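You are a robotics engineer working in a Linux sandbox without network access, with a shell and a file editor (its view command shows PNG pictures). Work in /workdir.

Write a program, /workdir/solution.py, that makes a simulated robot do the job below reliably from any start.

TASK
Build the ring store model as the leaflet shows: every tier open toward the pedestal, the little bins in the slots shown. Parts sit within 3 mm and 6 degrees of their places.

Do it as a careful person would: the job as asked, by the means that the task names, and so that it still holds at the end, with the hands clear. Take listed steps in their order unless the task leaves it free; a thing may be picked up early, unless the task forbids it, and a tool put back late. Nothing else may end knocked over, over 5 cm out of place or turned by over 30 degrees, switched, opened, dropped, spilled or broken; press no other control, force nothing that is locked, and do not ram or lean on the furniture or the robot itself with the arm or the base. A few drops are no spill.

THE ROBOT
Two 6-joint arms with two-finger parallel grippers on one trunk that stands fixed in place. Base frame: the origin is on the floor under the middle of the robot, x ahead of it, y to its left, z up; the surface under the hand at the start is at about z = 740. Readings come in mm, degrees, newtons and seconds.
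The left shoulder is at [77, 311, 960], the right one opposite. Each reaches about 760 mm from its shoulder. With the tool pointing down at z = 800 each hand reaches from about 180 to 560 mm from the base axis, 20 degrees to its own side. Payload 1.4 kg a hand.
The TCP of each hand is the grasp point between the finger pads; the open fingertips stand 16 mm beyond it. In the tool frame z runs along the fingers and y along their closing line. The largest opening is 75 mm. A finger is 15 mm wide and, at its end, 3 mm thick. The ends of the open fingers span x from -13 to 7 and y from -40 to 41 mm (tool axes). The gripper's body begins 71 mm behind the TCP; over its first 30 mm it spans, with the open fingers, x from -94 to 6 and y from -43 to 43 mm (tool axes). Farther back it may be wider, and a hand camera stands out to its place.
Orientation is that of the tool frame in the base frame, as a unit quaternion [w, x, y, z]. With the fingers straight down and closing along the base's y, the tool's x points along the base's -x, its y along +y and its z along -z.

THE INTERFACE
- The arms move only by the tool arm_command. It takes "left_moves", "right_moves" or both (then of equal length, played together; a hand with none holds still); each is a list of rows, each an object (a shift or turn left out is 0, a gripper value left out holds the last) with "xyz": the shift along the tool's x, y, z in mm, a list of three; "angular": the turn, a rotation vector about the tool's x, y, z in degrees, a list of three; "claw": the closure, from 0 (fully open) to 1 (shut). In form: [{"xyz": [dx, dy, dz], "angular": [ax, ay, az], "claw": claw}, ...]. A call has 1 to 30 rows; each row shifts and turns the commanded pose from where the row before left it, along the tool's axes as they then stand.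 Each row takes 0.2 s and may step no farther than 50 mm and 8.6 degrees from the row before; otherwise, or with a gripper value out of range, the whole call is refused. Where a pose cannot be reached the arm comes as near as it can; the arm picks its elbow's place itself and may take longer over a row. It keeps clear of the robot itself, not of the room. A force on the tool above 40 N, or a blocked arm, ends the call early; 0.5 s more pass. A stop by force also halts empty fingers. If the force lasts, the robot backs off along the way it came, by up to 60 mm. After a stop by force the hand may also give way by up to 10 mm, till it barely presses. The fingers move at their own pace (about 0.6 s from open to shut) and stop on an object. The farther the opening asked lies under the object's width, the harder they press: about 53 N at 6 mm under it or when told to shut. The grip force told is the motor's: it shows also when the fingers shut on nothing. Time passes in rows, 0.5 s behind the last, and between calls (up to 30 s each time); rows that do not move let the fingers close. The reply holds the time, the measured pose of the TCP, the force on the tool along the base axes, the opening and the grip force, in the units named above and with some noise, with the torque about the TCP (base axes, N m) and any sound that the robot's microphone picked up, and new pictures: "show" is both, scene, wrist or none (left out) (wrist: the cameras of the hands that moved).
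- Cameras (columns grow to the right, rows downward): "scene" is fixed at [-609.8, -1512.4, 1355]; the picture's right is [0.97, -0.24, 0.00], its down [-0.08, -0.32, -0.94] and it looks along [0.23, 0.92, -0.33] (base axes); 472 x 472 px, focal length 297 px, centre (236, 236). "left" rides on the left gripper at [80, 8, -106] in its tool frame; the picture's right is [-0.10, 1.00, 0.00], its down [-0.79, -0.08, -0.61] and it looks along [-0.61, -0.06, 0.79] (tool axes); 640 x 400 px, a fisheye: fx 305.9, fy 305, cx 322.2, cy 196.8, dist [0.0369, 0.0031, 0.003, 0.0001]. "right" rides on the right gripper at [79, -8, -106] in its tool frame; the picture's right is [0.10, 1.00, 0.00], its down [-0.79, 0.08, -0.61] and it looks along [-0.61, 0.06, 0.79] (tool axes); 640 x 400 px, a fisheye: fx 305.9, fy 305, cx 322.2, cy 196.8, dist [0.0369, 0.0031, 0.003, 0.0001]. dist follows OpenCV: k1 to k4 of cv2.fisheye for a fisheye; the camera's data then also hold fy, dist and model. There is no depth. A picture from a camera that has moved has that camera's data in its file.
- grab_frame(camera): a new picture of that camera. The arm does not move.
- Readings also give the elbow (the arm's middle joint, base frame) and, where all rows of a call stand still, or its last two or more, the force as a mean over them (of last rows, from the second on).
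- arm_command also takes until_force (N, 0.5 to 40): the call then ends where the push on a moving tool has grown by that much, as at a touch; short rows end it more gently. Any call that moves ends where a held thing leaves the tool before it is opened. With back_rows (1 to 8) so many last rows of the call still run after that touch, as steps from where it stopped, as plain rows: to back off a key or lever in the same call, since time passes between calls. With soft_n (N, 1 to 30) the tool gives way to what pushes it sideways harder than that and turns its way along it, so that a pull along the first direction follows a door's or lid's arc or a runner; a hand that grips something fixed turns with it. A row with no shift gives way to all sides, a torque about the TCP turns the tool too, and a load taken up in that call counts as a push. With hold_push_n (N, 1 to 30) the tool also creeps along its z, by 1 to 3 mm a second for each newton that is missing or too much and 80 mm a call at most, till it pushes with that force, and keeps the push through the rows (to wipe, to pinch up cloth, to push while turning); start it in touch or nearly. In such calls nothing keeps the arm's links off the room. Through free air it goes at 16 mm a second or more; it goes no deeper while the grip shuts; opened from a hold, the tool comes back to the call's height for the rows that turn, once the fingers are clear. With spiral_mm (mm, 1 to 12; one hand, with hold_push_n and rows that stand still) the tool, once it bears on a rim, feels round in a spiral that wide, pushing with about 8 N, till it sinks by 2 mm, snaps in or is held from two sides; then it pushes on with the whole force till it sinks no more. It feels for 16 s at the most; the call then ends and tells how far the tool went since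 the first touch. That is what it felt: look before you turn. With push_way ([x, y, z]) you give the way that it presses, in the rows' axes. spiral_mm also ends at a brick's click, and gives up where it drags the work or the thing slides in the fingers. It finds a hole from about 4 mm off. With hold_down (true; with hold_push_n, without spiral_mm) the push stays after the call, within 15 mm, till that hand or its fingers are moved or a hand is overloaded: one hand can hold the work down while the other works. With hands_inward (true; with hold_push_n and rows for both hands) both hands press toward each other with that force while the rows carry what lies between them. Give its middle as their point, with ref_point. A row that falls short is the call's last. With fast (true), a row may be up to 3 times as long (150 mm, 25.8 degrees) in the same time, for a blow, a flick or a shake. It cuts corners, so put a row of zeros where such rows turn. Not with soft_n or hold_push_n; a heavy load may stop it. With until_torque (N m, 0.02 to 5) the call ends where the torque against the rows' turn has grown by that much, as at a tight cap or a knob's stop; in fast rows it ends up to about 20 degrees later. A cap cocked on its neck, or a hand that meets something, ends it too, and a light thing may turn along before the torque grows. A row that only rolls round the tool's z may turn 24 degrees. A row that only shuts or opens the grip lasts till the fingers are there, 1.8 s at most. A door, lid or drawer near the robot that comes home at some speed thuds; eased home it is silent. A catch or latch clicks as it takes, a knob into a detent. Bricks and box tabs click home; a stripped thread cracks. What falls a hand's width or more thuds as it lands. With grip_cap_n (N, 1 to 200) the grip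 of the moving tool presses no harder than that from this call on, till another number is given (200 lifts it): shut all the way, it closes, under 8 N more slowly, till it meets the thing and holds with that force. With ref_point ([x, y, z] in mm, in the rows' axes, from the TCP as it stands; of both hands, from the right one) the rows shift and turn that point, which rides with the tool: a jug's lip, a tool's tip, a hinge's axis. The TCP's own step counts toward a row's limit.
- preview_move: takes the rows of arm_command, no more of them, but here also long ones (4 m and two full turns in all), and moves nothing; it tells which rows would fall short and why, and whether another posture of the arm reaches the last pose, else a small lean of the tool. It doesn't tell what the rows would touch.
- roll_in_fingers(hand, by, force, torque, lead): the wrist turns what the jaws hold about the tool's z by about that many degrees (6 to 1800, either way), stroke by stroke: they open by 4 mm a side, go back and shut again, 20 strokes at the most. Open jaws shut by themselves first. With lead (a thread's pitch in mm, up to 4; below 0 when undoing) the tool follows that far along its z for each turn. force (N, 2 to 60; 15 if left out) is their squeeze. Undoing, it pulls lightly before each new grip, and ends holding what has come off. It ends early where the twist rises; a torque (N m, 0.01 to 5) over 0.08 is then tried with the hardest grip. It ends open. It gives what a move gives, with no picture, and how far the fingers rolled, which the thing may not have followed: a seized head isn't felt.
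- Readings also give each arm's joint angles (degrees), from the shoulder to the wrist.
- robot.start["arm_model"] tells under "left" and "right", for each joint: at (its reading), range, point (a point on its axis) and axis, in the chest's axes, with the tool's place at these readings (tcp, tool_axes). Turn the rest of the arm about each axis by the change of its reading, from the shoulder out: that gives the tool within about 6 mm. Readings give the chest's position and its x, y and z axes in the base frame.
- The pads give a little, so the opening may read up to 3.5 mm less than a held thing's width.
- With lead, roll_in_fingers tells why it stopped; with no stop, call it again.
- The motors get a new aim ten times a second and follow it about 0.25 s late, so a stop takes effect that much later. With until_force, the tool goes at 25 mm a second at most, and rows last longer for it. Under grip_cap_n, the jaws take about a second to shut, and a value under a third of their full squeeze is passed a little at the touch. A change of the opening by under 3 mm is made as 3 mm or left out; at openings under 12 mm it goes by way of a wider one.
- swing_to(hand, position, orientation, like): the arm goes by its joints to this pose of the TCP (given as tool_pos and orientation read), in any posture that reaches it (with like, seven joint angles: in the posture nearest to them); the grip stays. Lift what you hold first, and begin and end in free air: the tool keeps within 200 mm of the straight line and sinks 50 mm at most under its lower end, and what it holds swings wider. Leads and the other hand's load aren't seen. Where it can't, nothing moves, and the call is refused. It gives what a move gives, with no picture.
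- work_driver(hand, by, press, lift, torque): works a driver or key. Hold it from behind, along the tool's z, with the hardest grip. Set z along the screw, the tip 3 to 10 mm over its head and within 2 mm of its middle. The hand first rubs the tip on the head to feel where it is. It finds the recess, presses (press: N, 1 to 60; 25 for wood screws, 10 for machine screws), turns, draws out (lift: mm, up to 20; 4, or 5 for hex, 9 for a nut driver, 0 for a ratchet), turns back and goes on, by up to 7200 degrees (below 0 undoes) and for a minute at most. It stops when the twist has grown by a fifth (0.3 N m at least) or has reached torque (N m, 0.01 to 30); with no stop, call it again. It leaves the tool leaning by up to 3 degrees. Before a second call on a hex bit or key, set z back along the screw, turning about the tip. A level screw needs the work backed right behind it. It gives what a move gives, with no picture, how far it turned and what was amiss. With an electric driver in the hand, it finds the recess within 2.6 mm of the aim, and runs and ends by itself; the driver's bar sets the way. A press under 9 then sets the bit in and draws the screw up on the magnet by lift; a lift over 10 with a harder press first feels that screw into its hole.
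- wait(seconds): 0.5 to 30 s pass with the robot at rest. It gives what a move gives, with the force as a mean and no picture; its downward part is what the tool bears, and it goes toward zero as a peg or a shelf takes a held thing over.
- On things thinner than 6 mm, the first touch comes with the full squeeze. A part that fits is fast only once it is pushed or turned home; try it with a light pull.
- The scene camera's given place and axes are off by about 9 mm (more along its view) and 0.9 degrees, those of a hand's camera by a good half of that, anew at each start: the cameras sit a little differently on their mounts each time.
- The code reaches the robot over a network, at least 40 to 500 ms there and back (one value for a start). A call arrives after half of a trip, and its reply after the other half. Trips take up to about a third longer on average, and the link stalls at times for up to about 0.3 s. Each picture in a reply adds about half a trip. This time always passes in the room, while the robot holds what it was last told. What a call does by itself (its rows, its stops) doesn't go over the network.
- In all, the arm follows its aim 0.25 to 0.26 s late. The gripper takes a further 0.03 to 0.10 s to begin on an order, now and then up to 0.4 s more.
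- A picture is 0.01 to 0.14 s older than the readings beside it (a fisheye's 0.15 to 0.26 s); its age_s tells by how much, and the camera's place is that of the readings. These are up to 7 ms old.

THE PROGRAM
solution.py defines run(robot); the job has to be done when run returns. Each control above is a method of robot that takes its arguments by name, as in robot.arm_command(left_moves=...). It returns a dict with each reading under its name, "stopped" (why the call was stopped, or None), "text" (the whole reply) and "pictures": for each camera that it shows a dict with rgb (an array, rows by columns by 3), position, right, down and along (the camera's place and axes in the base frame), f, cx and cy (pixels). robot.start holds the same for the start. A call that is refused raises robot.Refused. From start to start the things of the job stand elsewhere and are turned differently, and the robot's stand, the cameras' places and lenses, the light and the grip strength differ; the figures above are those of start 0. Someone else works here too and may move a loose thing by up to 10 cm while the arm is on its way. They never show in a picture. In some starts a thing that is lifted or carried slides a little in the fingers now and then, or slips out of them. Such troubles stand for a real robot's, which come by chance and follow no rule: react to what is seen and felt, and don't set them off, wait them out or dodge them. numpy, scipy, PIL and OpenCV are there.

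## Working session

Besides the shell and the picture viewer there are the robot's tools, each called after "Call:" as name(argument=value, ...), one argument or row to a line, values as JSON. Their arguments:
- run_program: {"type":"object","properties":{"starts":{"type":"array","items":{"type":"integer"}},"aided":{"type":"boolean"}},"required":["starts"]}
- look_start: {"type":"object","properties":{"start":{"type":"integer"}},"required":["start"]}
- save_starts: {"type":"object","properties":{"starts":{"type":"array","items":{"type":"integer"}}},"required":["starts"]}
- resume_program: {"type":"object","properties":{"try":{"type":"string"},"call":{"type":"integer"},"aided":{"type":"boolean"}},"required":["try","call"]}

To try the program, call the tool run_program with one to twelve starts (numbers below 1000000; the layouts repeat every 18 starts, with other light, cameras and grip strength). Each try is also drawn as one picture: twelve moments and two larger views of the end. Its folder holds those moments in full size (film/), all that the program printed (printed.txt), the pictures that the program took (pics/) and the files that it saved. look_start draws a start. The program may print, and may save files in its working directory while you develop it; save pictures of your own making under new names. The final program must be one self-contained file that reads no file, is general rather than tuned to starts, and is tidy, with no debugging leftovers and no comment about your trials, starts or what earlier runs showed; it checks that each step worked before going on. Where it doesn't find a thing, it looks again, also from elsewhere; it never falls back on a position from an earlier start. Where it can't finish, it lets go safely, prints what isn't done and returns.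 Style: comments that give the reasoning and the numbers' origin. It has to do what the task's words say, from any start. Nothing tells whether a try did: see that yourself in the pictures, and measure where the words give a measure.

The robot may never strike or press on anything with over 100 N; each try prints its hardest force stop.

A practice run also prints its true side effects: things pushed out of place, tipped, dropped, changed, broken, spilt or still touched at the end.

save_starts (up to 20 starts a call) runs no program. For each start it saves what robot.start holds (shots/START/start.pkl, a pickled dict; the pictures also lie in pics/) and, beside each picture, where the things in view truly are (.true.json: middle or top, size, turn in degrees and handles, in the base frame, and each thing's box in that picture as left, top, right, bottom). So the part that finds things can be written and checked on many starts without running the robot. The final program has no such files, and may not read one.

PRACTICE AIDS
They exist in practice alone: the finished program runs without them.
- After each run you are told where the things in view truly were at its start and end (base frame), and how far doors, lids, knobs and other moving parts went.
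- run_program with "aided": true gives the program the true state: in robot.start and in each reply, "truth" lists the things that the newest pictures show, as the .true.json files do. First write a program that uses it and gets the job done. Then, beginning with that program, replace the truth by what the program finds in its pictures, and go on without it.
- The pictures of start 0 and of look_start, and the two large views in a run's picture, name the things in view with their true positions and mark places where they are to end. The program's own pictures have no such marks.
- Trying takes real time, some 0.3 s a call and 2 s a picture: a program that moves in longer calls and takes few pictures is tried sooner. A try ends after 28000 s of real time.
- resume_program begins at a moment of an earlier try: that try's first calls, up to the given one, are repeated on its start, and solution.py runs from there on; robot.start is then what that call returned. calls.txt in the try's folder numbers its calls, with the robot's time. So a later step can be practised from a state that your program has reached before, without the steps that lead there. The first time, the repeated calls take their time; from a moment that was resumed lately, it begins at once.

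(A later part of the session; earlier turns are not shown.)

```bash
cd /workdir; wc -l src/*.py; cat src/40_arm.py
```

```text
   216 src/10_geom.py
   170 src/20_models.py
   185 src/30_vision.py
   290 src/40_arm.py
   390 src/50_find.py
   426 src/55_plan.py
   534 src/60_task.py
  2211 total


# ---------------------------------------------------------------------------
# The arms
# ---------------------------------------------------------------------------

# Link lengths and joint ranges are those of robot.start["arm_model"]; its third joint is fixed.
SIDES = {"left": 1, "right": -1}
UPPER_ARM, FOREARM, FOREARM_BEND = 264.0, np.hypot(245, 60), np.arctan2(60, 245) / RAD
JOINT_LOW = np.array([-148, -88, 2, -88, 2, -118.0])
JOINT_HIGH = np.array([173, 118, 175, 88, 178, 118.0])
LEAST_BEND = 11     # degrees; the elbow is only stretched so far where nothing else reaches
WRIST_TO_TCP = np.array([44, 0, 166.3])
# The cameras' given places and axes on the hands, as shift and rotation vector.
CAMERA_MOUNTS = {"left": from_vector([79.39, 8.05, -106.06, -28.47, -31.33, 91.73]),
                 "right": from_vector([79.48, -7.88, -107.52, -30.59, -27.7, 81.06])}
OPEN = 75.0
# Degrees by which friction keeps each joint behind its command (measured in free air).
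FRICTION_LAG = np.array([0.3, 1.2, 0.75, 0.65, 0.57, 0.6])
RUN_IN = np.array([0.6, 1.2, 1.2, 1.2, 0.8, 0.8])       # degrees of travel after which a joint slides steadily
SHOULDER = np.eye(6)[1]
PADS = shift(-2, 0, 8)      # about the middle of where the pads touch a part
SWING = 28.0                # degrees that a part held 30 mm or more off its middle may swing down in the fingers
HAND_BODY = Shape([box(-102, 13, -63, 63, -95, -54)], spacing=50)      # covers all that the hand hides of a picture


def arm_frames(side, q):
    """Poses of the upper arm and of the tool at these joint angles (or at each of a stack)."""
    q = np.moveaxis(q, -1, 0)
    shoulder = shift(60, 300 * side, 960) @ rot(2, -side * q[0]) @ shift(20, 0, 0) @ rot(1, q[1])
    elbow = shoulder @ shift(0, 0, UPPER_ARM) @ rot(1, q[2] - 90)
    wrist = elbow @ shift(245, 0, 60) @ rot(1, q[3])
    flange = wrist @ shift(74, 0, 0) @ rot(2, side * (q[4] - 90)) @ rot(0, -side * q[5]) @ rot(1, 90)
    return shoulder, flange @ shift(*WRIST_TO_TCP)


def tool_pose(side, q):
    return arm_frames(side, q)[1]


def joint_angles(side, T):
    """Joint angles (elbow up) for one tool pose or a stack of them; NaN out of reach."""
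    R = T[..., :3, :3]
    x, y, z = np.moveaxis(T[..., :3, 3] - R @ WRIST_TO_TCP - [60, 300 * side, 960], -1, 0)
    turn = np.arctan2(y, x)
    c, s = np.cos(turn), np.sin(turn)

    def in_arm_plane(v):
        return c * v[..., 0] + s * v[..., 1], c * v[..., 1] - s * v[..., 0], v[..., 2]

    (zx, zy, zz), (_, yy, _), (_, xy, _) = (in_arm_plane(R[..., :, k]) for k in (2, 1, 0))
    dip, swing, roll = np.arctan2(-zz, zx), np.arcsin(np.clip(zy, -1, 1)), np.arctan2(xy, yy)
    out, up = np.hypot(x, y) - 20 - 74 * np.cos(dip), z + 74 * np.sin(dip)
    span = np.hypot(out, up)
    with np.errstate(invalid="ignore"):
        elbow = np.arccos((UPPER_ARM ** 2 + FOREARM ** 2 - span ** 2) / (2 * UPPER_ARM * FOREARM))
        rise = np.arccos((UPPER_ARM ** 2 + span ** 2 - FOREARM ** 2) / (2 * UPPER_ARM * span))
    q1, q2 = 90 - (np.arctan2(up, out) + rise) / RAD, 180 - elbow / RAD + FOREARM_BEND
    return np.stack([-side * turn / RAD, q1, q2, dip / RAD - q1 - q2 + 90, 90 + side * swing / RAD,
                     -side * roll / RAD], -1)


def joint_room(q, bend=20):
    """Degrees left to the nearest joint limit; the stretched elbow counts as one, `bend` degrees early."""
    room = np.minimum(q - JOINT_LOW, JOINT_HIGH - q).min(-1)
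    return np.nan_to_num(np.minimum(room, q[..., 2] - FOREARM_BEND - bend), nan=-99)


def hand_down(yaw, pitch=0.0, roll=0.0):
    """Fingers down, the camera on the side opposite to yaw; a pitch swings the camera down."""
    return rot(2, yaw) @ rot(1, -pitch) @ rot(0, roll) @ rot(1, 180)


class Setback(Exception):
    """A step went wrong in a way that another try may mend."""


class Failed(Exception):
    """The job cannot be finished."""


class Arm:
    """One arm, with a model of where its hand truly is.

    `errors` holds the joints' zero offsets (6), the share of a joint's lag behind
    its command that the link lags again (6), the camera's mount (6) and the
    shoulder's seat (6). `eye` is the camera's pose as seen from the fingers.
    """

    def __init__(self, robot, name):
        self.robot, self.name, self.side = robot, name, SIDES[name]
        self.shoulder = np.array([60, 300 * self.side, 960])
        self.errors = np.zeros(24)
        self.eye = CAMERA_MOUNTS[name]
        self.sag = np.zeros(6)      # the part of each joint's lag that is the same both ways
        self.doubt = 4.0            # the variance of that, relative to a single reading's
        self.way = np.ones(6)       # the direction in which each joint ended the last run-in
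        self.load = self.grasp = self.held = None       # the thing in the fingers, and its pose in the hand's frame
        self.holds = []             # that pose as it has been seen so far
        self.origin = None          # where on the table that thing came from
        self.read(robot.start)
        self.aim, self.anchored = self.q.copy(), False

    def read(self, reply):
        # Joint angles come in tenths of a degree; the tool's place, in tenths of a mm, refines them.
        q = np.delete(np.array(reply[self.name + "_joint angles"], float), 2)
        place = tool_pose(self.side, q)[:3, 3]
        J = np.array([tool_pose(self.side, q + 0.01 * e)[:3, 3] - place for e in np.eye(6)]).T / 0.01
        miss = reply[self.name + "_tool_pos"] - place
        self.q = q + J.T @ np.linalg.solve(J @ J.T + 4 * np.eye(3), miss)
        self.width = reply[self.name + "_gripper_width"]
        self.force = np.array(reply[self.name + "_contact_force"])
        self.reply = reply

    def seat(self, errors):
        middle = shift(*self.shoulder - 40 * UP)
        return middle @ from_vector(errors[18:]) @ inverse(middle)

    def camera_pose(self, q, lag, errors):
        tool = tool_pose(self.side, q + errors[:6] + errors[6:12] * lag)
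        return self.seat(errors) @ tool @ CAMERA_MOUNTS[self.name] @ from_vector(errors[12:18])

    def hand_at(self, q):
        return self.camera_pose(q, 0, self.errors) @ inverse(self.eye)

    @property
    def links(self):
        """The joint readings that would put the links where they are if no joint lagged."""
        return self.q + self.errors[6:12] * (self.aim - self.q)

    @property
    def hand(self):
        return self.hand_at(self.links)

    @property
    def lever(self):
        """The arm (mm) by which the held part's weight turns it about the closing line."""
        return np.cross(apply(inverse(PADS) @ self.held, self.load.shape.centre), -self.hand[2, :3])[1]

    @property
    def may_dangle(self):
        """The beam, held off its middle, swings right down if the grip gives at all."""
        return self.load is not None and self.load.part == "beam" and abs(self.lever) > 25

    def swung(self, share=1.0):
        """The held part's pose in the hand if its weight were to turn it about the pads."""
        return PADS @ rot(1, share * SWING * np.clip(self.lever / 30, -1, 1)) @ inverse(PADS) @ self.held

    def joints_for(self, hand):
        """Readings at which the hand truly has this pose (or each of a stack)."""
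        mount = CAMERA_MOUNTS[self.name] @ from_vector(self.errors[12:18])
        tool = inverse(self.seat(self.errors)) @ hand @ self.eye @ inverse(mount)
        return joint_angles(self.side, tool) - self.errors[:6]

    def command(self, aims, opening=None, look=False, **options):
        """Sends the arm through these joint aims, a row each; `look` takes a picture at the end."""
        aims, rows, last = np.clip(aims, JOINT_LOW + 0.2, JOINT_HIGH - 0.2), [], tool_pose(self.side, self.aim)
        for aim in aims:
            pose = tool_pose(self.side, aim)
            step = to_vector(inverse(last) @ pose)
            rows.append({"xyz": step[:3].tolist(), "angular": step[3:].tolist()})
            last = pose
        if opening is not None:
            rows[0]["claw"] = float(np.clip(1 - opening / OPEN, 0, 1))
        # A picture is up to 0.26 s old, so the arm first stands still for two rows.
        rows += [{"xyz": [0, 0, 0]}] * 2 * look
        for i in range(0, len(rows), 30):
            if look and i + 30 >= len(rows):
                options["show"] = "wrist"
            self.read(self.robot.arm_command(**{self.name + "_moves": rows[i:i + 30]}, **options))
            if self.reply["stopped"] or "out of reach" in self.reply["text"]:
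                why = self.reply["stopped"] or "a pose was out of reach"
                self.aim, self.anchored = self.q.copy(), False
                self.anchor(self.aim)
                raise Setback(f"the {self.name} arm fell short: {why}")
        self.aim = aims[-1]
        picture = Picture(self) if look else None
        if not self.anchored:
            self.anchor(self.aim)
        return picture

    def anchor(self, q):
        """Rows count from the commanded pose, which is not known at the start or after a stop; a swing sets it.

        Right next to the robot's body a swing is refused; then it has to wait till the arm has come away.
        """
        T = tool_pose(self.side, q)
        x, y, z, w = Rotation.from_matrix(T[:3, :3]).as_quat()
        with suppress(self.robot.Refused):
            self.read(self.robot.swing_to(hand=self.name, position=T[:3, 3].tolist(), orientation=[w, x, y, z],
                                          like=np.insert(self.q, 2, 0).tolist()))
            self.aim, self.anchored = q.copy(), True

    def grip(self, opening, **options):
        return self.command([self.aim], opening, **options)

    def lead(self, way):
        """How far ahead of each link its joint must be commanded to keep it moving this way."""
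        return (self.sag + way * FRICTION_LAG) * (1 - self.errors[6:12])

    def leading(self, path, pace):
        """Aims along a path of joint readings at `pace` mm a row, each joint's command leading by its lag."""
        aims, q, aim = [], self.links, self.aim
        for goal in path:
            step = np.abs(goal - q)
            reach = np.linalg.norm(tool_pose(self.side, goal)[:3, 3] - tool_pose(self.side, q)[:3, 3])
            count = int(np.ceil(max(reach / pace, step.sum() / (0.25 * pace + 1), step.max() / (0.12 * pace + 1), 1)))
            lead = np.where(step > 0.03, self.lead(np.sign(goal - q)), aim - q)
            aims += [q + (goal - q) * (k + 1) / count + lead for k in range(count)]
            q, aim = goal, aims[-1]
        return aims

    def follow(self, path, pace=40.0, **options):
        if not np.isfinite(path).all():
            raise Setback(f"the {self.name} arm does not reach there")
        self.doubt += np.abs(path[-1] - self.q).max() / 8       # the sag changes with the posture
        return self.command(self.split(self.leading(path, pace)), **options)

    def split(self, aims):
        """Adds aims wherever a row would pass the limits of 50 mm and 8.6 degrees."""
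        out, last = [], self.aim
        for aim in aims:
            step = to_vector(inverse(tool_pose(self.side, last)) @ tool_pose(self.side, aim))
            count = int(max(np.linalg.norm(step[:3]) / 46, np.linalg.norm(step[3:]) / 8)) + 1
            out += [last + (aim - last) * (k + 1) / count for k in range(count)]
            last = aim
        return out

    def sunk(self, q, depth):
        """Joint readings at which the shoulder alone has taken the hand down by so many mm."""
        return q + SHOULDER * depth / (self.hand_at(q) - self.hand_at(q + SHOULDER))[2, 3]

    def column(self, hand, rise, step):
        """Joint readings from a hand pose straight up; where the arm's reach ends, the shoulder alone goes on."""
        heights, step = np.linspace(0, rise, int(np.ceil(abs(rise) / step)) + 1, retstep=True)
        path = self.joints_for(np.array([raised(hand, height) for height in heights]))
        if joint_room(path[0], LEAST_BEND) < -8:
            raise Setback(f"the {self.name} arm does not reach there")
        straight = np.logical_and.accumulate(joint_room(path) > 0).sum()
        for i in range(max(straight, 1), len(path)):
            path[i] = self.sunk(path[i - 1], -step)
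        return path

    def lift(self, rise, **options):
        return self.follow(self.column(self.hand, rise, 8)[1:], 8, **options)

    def run_in(self, goal, rise):
        """Comes down to a pose from `rise` mm above it.

        Friction makes a joint's resting place depend on the side it came from, so every
        joint is first taken back far enough to arrive the way it will go on further down.
        """
        path = self.column(goal, rise, 4)[::-1]
        travel = path[-1] - path[0]
        onward = np.nan_to_num(self.joints_for(raised(goal, -30)) - path[-1])
        self.way = np.where(np.abs(onward) > 0.25, np.sign(onward), self.way)
        self.way[1] = 1     # the shoulder always arrives sinking, so that going back lifts the hand
        back = self.way * np.maximum(RUN_IN - self.way * travel, 0)
        path -= back * np.linspace(1, -0.5, len(path)).clip(0)[:, None]
        aims = self.leading([path[0]], 15.0)[:-1] + [path[0] + self.lead(-self.way)] * 2
        aims += list(path + self.lead(self.way))
        self.command(self.split(aims + aims[-1:] * 4))      # the joints creep on for about a second
        # They also stick and slip, so that one reading of their lag counts only in part.
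        gain = self.doubt / (self.doubt + 1)
        self.sag += gain * (self.aim - self.q - self.sag - self.way * FRICTION_LAG)
        self.doubt = gain + 0.12

    def line_up(self, goal, rise, within, points=np.zeros((1, 3))):
        """Runs in to a pose in free air until the readings put these points of the hand within so many mm sideways."""
        for attempt in range(10):
            self.run_in(goal, 14 if attempt else rise)
            high = self.hand[2, 3] - goal[2, 3]
            misses = apply(self.hand_at(self.sunk(self.links, high)), points) - apply(goal, points)
            if np.linalg.norm(misses[:, :2], axis=1).max() < within * (1 + attempt / 10) and abs(high) < 4:
                return

    def go_on(self, step, rows, **options):
        """Moves the joints on from a run-in. They keep their lead, so those that stand still are not jolted."""
        return self.command(self.split([self.aim + step * (k + 1) / rows for k in range(rows)]), **options)

    def lower(self, depth, **options):
        """Goes straight down from a run-in, as nearly as the shoulder can without turning back."""
        step = self.joints_for(raised(self.hand, -depth)) - self.links
        step[1] = max(step[1], 0)
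        step *= depth / (self.hand - self.hand_at(self.links + step))[2, 3]
        return self.go_on(step, int(depth / 5) + 1, **options)

    def sink(self, depth, **options):
        """Goes down from a run-in by the shoulder alone: along an arc, but one that friction cannot alter."""
        return self.go_on(self.sunk(self.links, depth) - self.links, int(depth / 3) + 1, **options)
```

```bash
cd /workdir; cat src/60_task.py
```

```text
# ---------------------------------------------------------------------------
# The job
# ---------------------------------------------------------------------------

# Hand poses as arguments of polar(). Between them, the two arms' survey poses show all of the table
# that is in reach, and they vary each joint enough to tell its errors from the others'.
PARK = (-50, 300, 1000, 5, 0)
SURVEY = np.array([(-50, 300, 930, 0, 35), (0, 240, 930, 0, 0), (50, 280, 930, 0, -10), (62, 400, 930, 5, -40),
                   (48, 450, 900, 5, -70), (38, 480, 940, 15, 0), (30, 440, 900, 0, 65), (15, 390, 940, 5, 20),
                   (0, 500, 950, 20, 10), (-22, 420, 940, 8, 40)])
SURVEY_CHANGES = np.array([(0, 0, 0, 0, 0), (6, -30, 35, 0, -20), (-6, -15, 20, 5, 20)])      # for further rounds
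TABLE_LOW, TABLE_HIGH = (170, -760), (820, 650)

# For each kind: the squeeze (N) that holds it unharmed; the height over its seat at which it is lined up without
# touching anything; the height at which it has to be in line, as its pegs take hold; and the distance aside within
# which it can only be down if they are in its holes, whatever the picture reads: a wide foot would rest on them.
Handling = namedtuple("Handling", "squeeze clear catch astray")
HANDLING = {"tier": Handling(20, 11, 4, 4), "bin": Handling(8, 44, 16, 4), "beam": Handling(25, 14, 4, 4),
            "sign": Handling(15, 11, 4, 7), "pedestal": Handling(15, 14, 7, 7), "figure": Handling(15, 13, 6, 7)}
PLAY = 1.2          # mm that a part may be out of line and still slide home
PLACED = 1.6        # mm that a bin should stand aside at most: the task allows 3, and the measure can be 1 off
PRESS = 3.5         # mm commanded past a seat; the arm gives 1.3 N a mm, so this presses with about 5 N
SLIDE = 20.0        # mm that a part may slide down in the fingers before it leaves them
SEATED = 2.6        # a part that is home reads under 2 mm high all round, one that rests on a peg 3.5 mm or more
CLOSE = 1.3         # a close picture must match this many times better than a distant one


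def feet_of(kind):
    return SHAPES[kind].corners[SHAPES[kind].corners[:, 2] < 0.1]


class Offset:
    """How far a part is off a goal: the mean `shift` and `height` of its underside, and the most of either."""

    def __init__(self, kind, goal, pose):
        E = inverse(goal) @ pose
        E = E @ rot(2, wrap(yaw_of(E), SYMMETRY.get(kind, 360)) - yaw_of(E))
        moved = apply(E, feet_of(kind)) - feet_of(kind)
        self.shift, self.height = goal[:2, :2] @ moved[:, :2].mean(0), moved[:, 2].mean()
        self.aside, self.highest = np.linalg.norm(moved[:, :2], axis=1).max(), moved[:, 2].max()
        self.distance, self.turn = np.linalg.norm(self.shift), np.linalg.norm(to_vector(E)[3:])


class Fitting:
    """Sets a held part into its place. Each picture shows both it and the model, so the arm's errors cancel."""

    def __init__(self, builder, arm, place):
        self.builder, self.arm, self.place, self.site = builder, arm, place, np.eye(4)
        self.kind, self.handling = arm.load.kind, HANDLING[arm.load.kind]
        if arm.may_dangle:
            # Hanging down, it would sweep the towers over; so it comes round them and is checked beside them first.
            near_side = np.sign(apply(inverse(place), (arm.shoulder + arm.hand[:3, 3]) / 2)[1])
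            builder.check_load(self.hover(place @ shift(0, 110 * near_side, 0)), builder.items(arm.load))
        self.measure(self.hover(place))

    def hover(self, place):
        """Takes a picture from so high that the part is clear even if it has slid or swung on the way."""
        arm = self.arm
        droop = -apply(inverse(arm.held) @ arm.swung(), feet_of(self.kind))[:, 2].min()
        return self.builder.hover(arm, place @ inverse(arm.held), min(self.handling.clear + 20, 50) + max(SLIDE, droop))

    def goal(self, aside, height):
        return shift(*aside, height) @ self.site @ self.place

    def measure(self, picture):
        builder, arm = self.builder, self.arm
        builder.check_load(picture, builder.items(arm.load, move=self.site))
        self.site = builder.sight_site(picture, self.place, [(arm.load.shape, picture.hand @ arm.held)], self.site)
        return Offset(self.kind, self.site @ self.place, picture.hand @ arm.held)

    def line_up(self, hand, rise, within):
        self.arm.line_up(hand, rise, within, apply(self.arm.held, feet_of(self.kind)))
        return self.measure(self.arm.command([self.arm.aim], look=True))

    def onto_pegs(self):
        """Pegs do not guide a part that is out of line, so it only goes down when the picture says that it will fit."""
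        arm, (_, clear, catch, astray) = self.arm, self.handling
        misses = waits = 0
        for attempt in range(20):
            # In case the pictures mislead, each miss moves the aim on along a sunflower's spiral.
            aside = 0.5 * np.sqrt(misses) * rot(2, 137.5 * misses)[:2, 0]
            q = arm.sunk(arm.joints_for(self.goal(aside, catch) @ inverse(arm.held)), catch - clear)
            off = self.line_up(arm.hand_at(q), 14 if attempt else 20, 0.8 * PLAY)
            landing = arm.hand_at(arm.sunk(arm.links, off.height - catch)) @ arm.held
            if Offset(self.kind, self.goal(aside, catch), landing).aside > PLAY * (1.1 + waits / 6):
                waits += 1
                continue
            off = self.measure(arm.sink(off.height + PRESS, look=True))
            if off.highest > SEATED and off.aside < 2 * PLAY:       # in line, but friction has taken up the press
                off = self.measure(arm.sink(min(off.height, 4) + PRESS / 2, look=True))
            # A view can overstate the height; after several misses, the look from above has to decide.
            if off.highest < SEATED + min(misses, 5) / 4 and off.aside < astray:
                return True
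            misses, waits = misses + 1, 0
            arm.follow([arm.sunk(arm.links, off.height - clear - 10)], 4)
        return False

    def into_tier(self):
        """A bin comes straight down between the posts; it is checked while its rim is still above them."""
        arm, (_, clear, catch, _) = self.arm, self.handling
        aside = np.zeros(2)
        for attempt in range(12):
            above = self.line_up(self.goal(aside, clear) @ inverse(arm.held), 14, PLAY)
            if np.linalg.norm(above.shift - aside) > 2 * PLAY * (1 + attempt / 6):
                continue
            off = self.measure(arm.lower(above.height - catch, look=True))
            if off.distance < PLACED + attempt / 7:
                # A pressed bin jumps aside when let go. With its rim past the posts' tops, 8 mm up, it can drop.
                off = self.measure(arm.lower(off.height + 0.5, look=True))
                if off.highest < 6 and off.distance < PLACED + attempt / 7:
                    return True
            aside += 0.6 * (above.shift - off.shift - aside)        # the next try allows for its drift on the way down
            arm.lift(clear + 10 - off.height)
        return False


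@contextmanager
def mending(*worse):
    """Reports a setback, and goes on after the block."""
    try:
        yield
    except (Setback, *worse) as setback:
        print(f"Setback: {setback}.")


class Builder:
    """Builds the model; `things` is all that is known to be on the table, the base first."""

    def __init__(self, robot):
        self.arms = [Arm(robot, name) for name in SIDES]
        self.things, self.steps = [], []
        self.base = self.planner = None

    def items(self, *but, move=np.eye(4)):
        return [(thing.shape, move @ thing.pose) for thing in self.things if thing not in but]

    def count(self, part):
        return sum(thing.part == part for thing in self.things)

    # --- Moving about ---

    def travel(self, arm, q, **options):
        """Takes an arm, with what it holds, to these joint readings; the other one first gets out of the way."""
        for other in self.arms:
            if other is not arm:
                self.park(other)
        return self.go(arm, q, **options)

    def go(self, arm, q, opening=None, look=False):
        balls = hand_balls(round(arm.width if opening is None else opening))
        if arm.load:
            holds = np.array([arm.held, arm.held @ shift(0, 0, -SLIDE / 2), arm.swung()])
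            points = apply(holds, arm.load.shape.points[::len(arm.load.shape.points) // 60]).reshape(-1, 3)
            balls = np.vstack([balls, np.c_[points, np.full((len(points), 2), 3)]])
        room = Room([thing for thing in self.things if thing is not arm.load])
        return arm.follow(route(arm, q, balls, room), opening=opening, look=look)

    def park(self, arm):
        q = arm.joints_for(polar(arm.side, *PARK))
        if np.abs(arm.q - q).max() > 10:
            self.go(arm, q)

    def hover(self, arm, hand, height, **options):
        """Goes to a height over a hand pose and takes a picture."""
        return self.travel(arm, arm.column(hand, height, 4)[-1], look=True, **options)

    # --- Looking ---

    def look_round(self, change):
        pictures = []
        for arm in self.arms:
            for pose in SURVEY + change:
                with mending():
                    pictures.append(arm.follow([arm.joints_for(polar(arm.side, *pose))], look=True))
            arm.follow([arm.joints_for(polar(arm.side, *PARK))])
        return pictures

    def survey(self):
        """Calibrates the arms on the base, reads the bin plan and finds the parts."""
        for arm in self.arms:
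            arm.anchor(arm.joints_for(polar(arm.side, *PARK)))
        pictures, sightings = [], []
        for change in SURVEY_CHANGES:
            new = self.look_round(change)
            pictures += new
            fingers = min(calibrate_eye(arm, [p for p in pictures if p.arm is arm]) for arm in self.arms)
            sightings += filter(None, map(sight_base, new))
            plan = read_bin_plan(sightings)
            seen = min(sum(sighting.picture.arm is arm for sighting in sightings) for arm in self.arms)
            if fingers > 0.55 and seen > 1 and plan is not None:
                break
        else:
            raise Failed("the cameras do not show the base with its bin plan")
        self.base = Thing("base", levelled(max(sightings, key=lambda s: s.count).pose, PLATE_Z), sightings)
        self.things.append(self.base)
        calibrate(self.arms, self.things, pictures)
        self.steps = leaflet_steps(plan)
        y = self.base.pose[1, 3]
        self.things += find("leaflet", 1, pictures, self.things, (540, y - 120), (900, y + 120))
        self.take_stock(sum(self.steps, []), pictures)

    def take_stock(self, places, pictures):
        """Finds a part for each place. The coloured ones come first: once known, they cannot be taken for grey ones."""
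        needed = {kind: sum(place.kind == kind for place in places)
                  for kind in ("bin", "beam", "figure", "tier", "sign", "pedestal")}
        mirages = []
        for wider in (0, 20, 20):       # a faint part only turns up among many guesses
            old = len(self.things)
            for kind, count in needed.items():
                if lacking := count - self.count(kind):
                    found = find(kind, count + wider, pictures, self.things + mirages, TABLE_LOW, TABLE_HIGH)
                    self.things += found[:lacking]
            if len(self.things) > old:
                calibrate(self.arms, self.things, pictures)
            self.planner = Planner(self.arms, self.things, [Thing(p.kind, self.base.pose @ p.pose) for p in places])
            # From afar, clutter can pass for a part; the one that is missed in its stead would be in the way.
            for thing in self.things[old:]:
                doubtful = len(thing.sightings) < 3 or thing.match < 1.5 * LOOKS[thing.kind].least
                if doubtful and not self.confirm(thing):
                    self.things.remove(thing)
                    mirages.append(thing)
        for kind, count in needed.items():
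            while self.count(kind) < count and self.seek(kind):
                pass

    def pictures_of(self, point, count, **options):
        for arm, q in self.planner.views(point, count, **options):
            with mending():
                yield self.travel(arm, q, opening=OPEN, look=True)

    def confirm(self, thing):
        """Whether a close look, from one side or another, shows a thing where it is thought to be."""
        with mending():
            return any(self.sight(picture, thing, 8) for picture in self.pictures_of(thing.pose[:3, 3], 3))
        return True

    def seek(self, part, near=None):
        """Looks all over the table for one more part; first `near` the point where it was lost, if it was."""
        points = [(point, 3) for point in grid((300, -600), (660, 600), 170, TABLE_Z)]
        if near is not None:
            points = [(np.r_[near[:2], TABLE_Z], 4)] + sorted(points, key=lambda p: np.linalg.norm(p[0] - near))
        for point, count in points:
            pictures = list(self.pictures_of(point, count))
            for spot in hot_spots(part, pictures, self.things, point):
                # From above, a part is easily taken for one that lies another way; slanting views tell them apart.
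                if thing := fit_freely(part, pictures, self.things, spot):
                    slanting = self.pictures_of(thing.pose[:3, 3], 3, distance=130, pitch=30)
                    thing = fit_freely(part, [*pictures, *slanting], self.things, thing.pose[:3, 3])
                if thing and len(thing.sightings) > 1 and thing.match > CLOSE * LOOKS[thing.kind].least:
                    if part == "beam":
                        tell_underside(thing)
                    self.things.append(thing)
                    return thing
        return None

    def seek_base(self):
        """Looks for the base again; whatever stands on it has moved along."""
        built = [thing for thing in self.things if thing.place]
        items = [(thing.shape, inverse(self.base.pose) @ thing.pose) for thing in built]
        sightings = [sight_base(picture, items) for picture in self.pictures_of(self.base.pose[:3, 3], 4, distance=230)]
        if best := max(filter(None, sightings), key=lambda sighting: sighting.count, default=None):
            move = levelled(best.pose, PLATE_Z) @ inverse(self.base.pose)
            for thing in [self.base] + built + self.planner.model:
                thing.pose = move @ thing.pose
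        self.base.lost = False

    def sight(self, picture, thing, off):
        """Corrects a loose thing's pose from a close picture, if that shows it within `off` mm of where it was."""
        # A wide search can be led off by a like part nearby, so a narrow one competes.
        tries = [(0, 2.5), (0, off)] + [(180, off)] * (thing.kind == "tier" and off > 5)
        fits = [(Sighting(picture, thing.kind, thing.pose @ rot(2, turn), self.items(thing), span), turn)
                for turn, span in tries]
        best, turn = max(fits, key=lambda fit: fit[0].match)
        # A part that is still thought to be there after a setback may just be faint against the table.
        if best.match < (1 if thing.failed else CLOSE) * LOOKS[thing.kind].least:
            return False
        thing.pose = best.pose
        if turn:
            raise Setback("a tier stands the other way round")
        return True

    def expect(self, picture, thing, off):
        thing.lost = not self.sight(picture, thing, off)
        if thing.lost:
            raise Setback(f"a {thing.part} is not where it was")

    def sight_load(self, picture, others):
        """Corrects the held part's pose in the hand, where it may have slid. Returns whether it shows."""
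        arm, hand = picture.arm, picture.hand
        kind, shape, least = arm.load.kind, arm.load.shape, LOOKS[arm.load.kind].least

        def fitted(pose, trust):
            pose = track(picture, [(shape, pose)], others, hand, (2, 1, 2, 0.7, 2, 0.7), (3, 2, 2)).move @ pose
            return trust * match(picture, kind, pose, others), pose

        # Fit upon fit can creep along the line of sight, so the earlier ones compete as the start.
        arm.holds.append(arm.held)
        start = max(arm.holds[::1 + len(arm.holds) // 6] + [arm.held],
                    key=lambda held: match(picture, kind, hand @ held, others))
        fits = [fitted(hand @ start, 1.05)]
        slid = [shift(x, 0, z) @ start for z, x in product((0, SLIDE / 2, SLIDE), (0, SLIDE / 2, -SLIDE / 2))]
        for n, held in enumerate(slid[:1] + [arm.swung(share) for share in (0.4, 0.7, 1)] + slid[1:]):
            pose = hand @ held
            move = search(picture, [(shape, pose)], others, hand, (6, 2, 6, 0, 9, 0), (1, 1, 1, 1, 1.5, 1))[0]
            fits.append(fitted(move @ pose, 0.9 if n else 1))
            best, pose = max(fits, key=lambda fit: fit[0])
            if best > CLOSE * least:
                break
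        if best > least:
            arm.held = inverse(hand) @ pose
        return best > least

    def sight_site(self, picture, goal, others, site=np.eye(4)):
        """How the model as built so far lies in this picture, as a move from where it is thought to be."""
        def built(move):
            return [(thing.shape, move @ thing.pose) for thing in self.things if thing.place or thing is self.base]

        fits = []
        for span in (6, 15):
            spans, steps = (span, span, 2 * (span // 3), 0, 0, 0), (1.2, 1.2, 2, 1, 1, 1)
            move = search(picture, built(site), others, site @ goal, spans, steps)[0] @ site
            move = track(picture, built(move), others, move @ goal, (3, 3, 3, 0.5, 0.5, 0.5), (4, 3, 2)).move @ move
            fits.append((Edges(picture, built(move), others).match("grey"), move))
            if fits[-1][0] > 0.45:
                break
        # Right fits match by 0.43 or more, those that are far off by under 0.2.
        best, move = max(fits, key=lambda fit: fit[0])
        if best < 0.33:
            self.base.lost = True
            raise Setback("the model does not show where it was")
        return move

    # --- Picking and placing ---

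    def pick(self, arm, thing, grasp):
        allowance = np.zeros(3)
        for attempt in range(4):
            self.expect(self.hover(arm, thing.pose @ grasp.pick, HOVER, opening=grasp.entry), thing, 8)
            goal = shift(*allowance) @ thing.pose @ grasp.pick
            arm.line_up(raised(goal, LOW_HOVER), HOVER - LOW_HOVER, 1.5)
            picture = arm.lower((arm.hand - goal)[2, 3], look=True)
            self.sight(picture, thing, 4)       # from down here, a neighbour may hide the part
            miss = (thing.pose @ grasp.pick - picture.hand)[:3, 3]
            if np.linalg.norm(miss) < 4 + attempt / 2:
                break
            allowance = (allowance + miss / 2).clip(-3, 3)      # part of a miss comes again the next time
        else:
            raise Setback(f"the fingers do not get round the {thing.part}")
        arm.grip(grasp.aim, grip_cap_n=HANDLING[thing.part].squeeze)
        # The pads give by up to 3.5 mm; a bin's walls meet tapered fingers wider apart the less deep they stand.
        if abs(arm.width - grasp.width) > (4.2 if thing.kind == thing.part and not grasp.aim else 7):
            arm.grip(grasp.entry)
            raise Setback(f"the fingers did not get hold of the {thing.part}")
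        # Closing fingers centre the part between them, and turn it into line.
        arm.load, arm.grasp, arm.holds = thing, grasp, []
        arm.held = inverse(picture.hand) @ thing.pose @ grasp.pick @ inverse(grasp.hand)
        arm.held[1, 3] = inverse(grasp.hand)[1, 3]
        arm.lift(25)
        self.check_grip(arm)

    def check_grip(self, arm):
        """Fingers that have got to their aim are empty."""
        if abs(arm.width - arm.grasp.aim) < 1.3:
            thing, arm.load = arm.load, None
            thing.pose, thing.lost = levelled(arm.hand @ arm.held, TABLE_Z), True
            raise Setback(f"the {thing.part} has slipped out of the fingers")

    def check_load(self, picture, others):
        self.check_grip(picture.arm)
        if not self.sight_load(picture, others):
            raise Setback(f"the {picture.arm.load.part} does not show in the fingers")

    def release(self, arm):
        """Lets go, and looks at the part from above."""
        # With the press taken off the shoulder, the hand does not drop when the fingers open.
        arm.command([arm.aim - SHOULDER * (arm.aim - arm.q - arm.sag)])
        arm.load.pose, arm.load = arm.hand @ arm.held, None
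        arm.grip(arm.grasp.entry)
        if abs(arm.hand[2, 1]) > 0.5:       # the lower finger has to be drawn out from under the part
            arm.follow([arm.joints_for(arm.hand @ shift(0, 0, -35))], 8)
        return arm.lift(45, look=True)

    def set_down(self, arm, spot):
        thing = arm.load
        picture = self.hover(arm, spot @ inverse(arm.held), 30 + SLIDE)
        self.check_grip(arm)
        self.sight_load(picture, self.items(thing))
        arm.line_up(raised(spot, 10) @ inverse(arm.held), 30, 3)
        arm.lower((arm.hand @ arm.held - spot)[2, 3] + PRESS)
        picture = self.release(arm)
        thing.pose = levelled(thing.pose, TABLE_Z)
        self.expect(picture, thing, 10)

    def sits(self, picture, thing, goal, site, tries):
        """Whether a part that has been let go sits in its place; if it does not, its pose is corrected."""
        site = self.sight_site(picture, goal, [thing.item], site)
        place, others = site @ goal, self.items(thing, move=site)
        sighting = Sighting(picture, thing.kind, place, others, 5)
        thing.lost = sighting.match < LOOKS[thing.kind].least
        if thing.lost:
            raise Setback(f"the {thing.kind} is not where it was put")
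        off = Offset(thing.kind, place, sighting.pose)
        # From up here, heights are less sure than with the part in the fingers, the small bin's least of all.
        down = off.highest < (5 if thing.kind == "bin" else SEATED + 0.6)
        good = down and off.distance < HANDLING[thing.kind].astray and off.turn < 4
        if good and thing.kind == "bin":
            # No pegs hold a bin. Now that it is known to stand on the rails, the picture tells twice as well where.
            pose = place @ levelled(inverse(place) @ sighting.pose, 0)
            pose = track(picture, [(thing.shape, pose)], others, pose, (3, 3, 0.3, 0.2, 0.2, 4), (5, 3, 2)).move @ pose
            good = Offset(thing.kind, place, pose).distance < PLACED + 0.3 * (tries - 1)
        thing.pose = goal if good else inverse(site) @ sighting.pose
        return good

    def carry(self, move):
        arm, thing = move.arm, move.thing
        turn = RESTS[thing.kind].pose @ inverse(RESTS[move.kind].pose)
        self.pick(arm, thing, move.grasp)
        arm.held, arm.origin, thing.kind = arm.held @ turn, thing.pose @ turn, move.kind
        if move.place is None:
            thing.failed, thing.moves = [], thing.moves + 1
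            return self.set_down(arm, move.goal)
        for tries in (1, 2, 3):
            fitting = Fitting(self, arm, move.goal)
            if not (fitting.into_tier() if thing.kind == "bin" else fitting.onto_pegs()):
                break
            if self.sits(self.release(arm), thing, move.goal, fitting.site, tries):
                thing.place = move.place
                return
            self.pick(arm, thing, move.grasp)
        self.planner.misfits.append(move)
        raise Setback(f"the {move.place} does not go home")

    def empty(self, arm):
        """Takes a hand clear, and sets down on the table what it holds."""
        for _ in range(4):
            with mending():
                arm.lift(HOVER / 2)
                if self.base.lost:
                    self.seek_base()
                if arm.load:
                    self.check_grip(arm)
                    self.set_down(arm, self.planner.refuge(arm))
                return
        raise Failed(f"the {arm.name} hand does not get clear")

    def attempt(self, move):
        """Carries out a move. After a setback the hand is empty again and all is where it is thought to be."""
        with mending():
            return self.carry(move)
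        move.thing.failed.append((move.arm, move.grasp))
        # A thing that keeps going wrong may not be what it seemed.
        move.thing.lost |= len(move.thing.failed) % 2 == 0
        self.empty(move.arm)
        self.find_lost()

    def find_lost(self):
        for thing in [thing for thing in self.things if thing.lost]:
            near, thing.lost = thing.pose[:3, 3], False
            # Where a thing has gone wrong again and again, clutter may have passed for it. Is there another?
            if len(thing.failed) == 4 and self.seek(thing.part, near):
                self.things.remove(thing)
            elif near[2] < PLATE_Z - 4 or not self.confirm(thing):      # a search would miss it up on the model
                self.things.remove(thing)
                found = self.seek(thing.part, near)
                if not found:
                    raise Failed(f"a {thing.part} is nowhere to be found on the table")
                if gap(found.pose, thing.pose) < 20:
                    found.failed = thing.failed

    def missing(self, places):
        return [place for place in places if not any(thing.place == place.name for thing in self.things)]

    def next_move(self, part, places):
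        """A fallen part is stood up at once, before the growing model can get in the way."""
        loose = [thing for thing in self.things if thing.loose]
        for thing in loose:
            if thing.kind != thing.part and (move := self.planner.righting(thing)).cost < np.inf:
                return move
        standing = [thing for thing in loose if thing.kind == part]
        goals = {place.name: self.base.pose @ place.pose for place in places}
        if standing and (move := self.planner.building(standing, goals)).cost < np.inf:
            return move
        return None

    def build(self):
        for _ in range(6):
            if move := self.planner.rescue():
                self.attempt(move)
            else:
                break
        for step in filter(None, self.steps):
            part = step[0].kind
            for _ in range(12 + 4 * len(step)):
                if not self.missing(step):
                    break
                if move := self.next_move(part, self.missing(step)):
                    self.attempt(move)
                elif not self.seek(part):
                    raise Failed(f"there is no {part} that a hand can take and set in")
            if self.missing(step):
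                raise Failed(f"a {part} could not be set in")
        for arm in self.arms:
            self.park(arm)

    def let_go(self):
        """Leaves the hands empty and clear; a part that has no better place is lowered till it touches."""
        for arm in self.arms:
            with mending(Failed):
                self.empty(arm)
            with mending():
                if arm.load:
                    arm.follow(arm.column(arm.hand, TABLE_Z - (arm.hand @ arm.held)[2, 3], 8)[1:], 8, until_force=12)
            with mending():
                if arm.load:
                    self.release(arm)
                self.park(arm)


def run(robot):
    builder = Builder(robot)
    try:
        builder.survey()
        builder.build()
    except (Failed, Setback, robot.Refused) as trouble:
        print(f"Stopped: {trouble}.")
        with mending(robot.Refused):
            builder.let_go()
    missing = [place.name for step in builder.steps for place in builder.missing(step)]
    if builder.steps and not missing:
        print("The ring store is built.")
    else:
        print(f"Not done: {', '.join(missing) or 'the whole model'}.")
```

```bash
cd /workdir; cat src/10_geom.py | head -80; grep -n "split(" src/*.py dev/*.py | head -20; ls runs | tail -5
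```

```text
"""Builds the ring store model as its leaflet shows.

The arms are soft and their readings are some millimetres and degrees off, while the parts' pegs
allow about one millimetre. So everything rests on the hand cameras:

1. Both hands look over the table. Edge models of the parts are fitted to the pictures, which gives
   the parts' places, the arms' errors and, from the sticker on the base, the slots that get a bin.
2. For each of the leaflet's steps, a planner picks the part, arm and grasp that leave the most room.
   A part that cannot go straight to its place is first set down where it can be taken better.
3. A part only goes down when one picture shows it in line with the model. It is looked at again
   before and after it is let go, and set in anew if it does not sit.
4. A part that has been moved or has slipped out is searched for, and stood up if it has fallen.
"""

from collections import namedtuple
from contextlib import contextmanager, suppress
from copy import copy
from functools import lru_cache
from itertools import product

import cv2
import numpy as np
from scipy.optimize import least_squares
from scipy.spatial import ConvexHull
from scipy.spatial.transform import Rotation

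# ---------------------------------------------------------------------------
# Poses (4 x 4 matrices; mm and degrees throughout)
# ---------------------------------------------------------------------------

RAD = np.pi / 180


def rot(axis, angle):
    """Pose that turns about the x, y or z axis (0, 1, 2); for several angles, a stack of poses."""
    c, s = np.cos(angle * RAD), np.sin(angle * RAD)
    i, j = (axis + 1) % 3, (axis + 2) % 3
    T = np.zeros(np.shape(angle) + (4, 4))
    T[..., axis, axis] = T[..., 3, 3] = 1
    T[..., i, i], T[..., i, j], T[..., j, i], T[..., j, j] = c, -s, s, c
    return T


def shift(x, y, z):
    T = np.eye(4)
    T[:3, 3] = x, y, z
    return T


def raised(T, height):
    return shift(0, 0, height) @ T


def upright(x, y, z, yaw):
    return shift(x, y, z) @ rot(2, yaw)


def from_vector(v):
    """Pose from a shift (first three) and a rotation vector (last three)."""
    T = shift(*v[:3])
    T[:3, :3] = cv2.Rodrigues(np.asarray(v[3:], float) * RAD)[0]
    return T


def to_vector(T):
    return np.r_[T[:3, 3], Rotation.from_matrix(T[:3, :3]).as_rotvec(degrees=True)]


inverse = np.linalg.inv


def apply(T, points):
    if T.ndim > 2:
        return points @ T[..., :3, :3].swapaxes(-1, -2) + T[..., None, :3, 3]
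    return np.asarray(points) @ T[:3, :3].T + T[:3, 3]


def gap(a, b):
    return np.linalg.norm(a[:2, 3] - b[:2, 3])

src/40_arm.py:217:        return self.command(self.split(self.leading(path, pace)), **options)
src/40_arm.py:219:    def split(self, aims):
src/40_arm.py:262:        self.command(self.split(aims + aims[-1:] * 4))      # the joints creep on for about a second
src/40_arm.py:279:        return self.command(self.split([self.aim + step * (k + 1) / rows for k in range(rows)]), **options)
src/55_plan.py:278:        blocks = np.array_split(poses, 1 + len(poses) * len(grasps) // (1000 if room else 20000))      # to spare memory
dev/beam1.py:6:    RUNS[int(d.split('start')[1])%18]=(d.split('/')[-1],int(m[1]))
dev/binchk.py:7:    log=open(f'/workdir/runs/{d}/log.txt').read().split('== call ')[1:]
dev/binchk.py:10:        m=re.search(r'-> (bin \d of the \w+ tower)',b.split('\n')[0]); s=re.findall(r'sits True \[.*?\] \[(.*?)\]',b)
dev/binchk.py:11:        if m and s: sits[m[1]]=np.array(s[-1].split(),float)
dev/binerr.py:6:    log=open(f'/workdir/runs/{d}/log.txt').read().split('== call ')[1:]
dev/binerr.py:7:    starts=[int(b.split()[0]) for b in log]+[10**6]
dev/binerr.py:9:        m=re.search(r'-> (bin \d of the \w+ tower)',b.split('\n')[0]); s=re.findall(r'sits True \[.*?\] \[(.*?)\]',b)
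dev/binerr.py:19:        row={'d':d,'pl':pl,'grasp':b.split('\n')[0].split('] ')[1].split()[0]}
dev/desc.py:6:    for b in open(d+'/log.txt').read().split('== call ')[1:]:
dev/desc.py:7:        h=b.split('\n')[0]
dev/desc.py:8:        if h.split()[3]!=kind or '-> [' in h: continue
dev/desc.py:9:        R=[np.array(list(map(float,x.split()))) for x in re.findall(r' rel \[(.*?)\]',b)]
dev/desc.py:11:        print(d[-9:],h.split()[0],re.search(r'[LR]w\S+',h)[0],' | '.join(' '.join(f'{v:.1f}' for v in r[:3]) for r in R[1:8]),'=>',[(a[0],' '.join(c.split())) for a,c in s])
dev/dev.py:13:        k=t['name'].split()[1]; T=upright(*t['centre'][:2],PLATE_Z if k=='base' else TABLE_Z,t['yaw'])
dev/dev.py:23:SURV={int(d.split('start')[1]):d for d in sorted(glob.glob('/workdir/runs/*')) if os.path.exists(d+'/survey.pkl')}
058_start77
058_start79
059_start75
059_start76
059_start79
```

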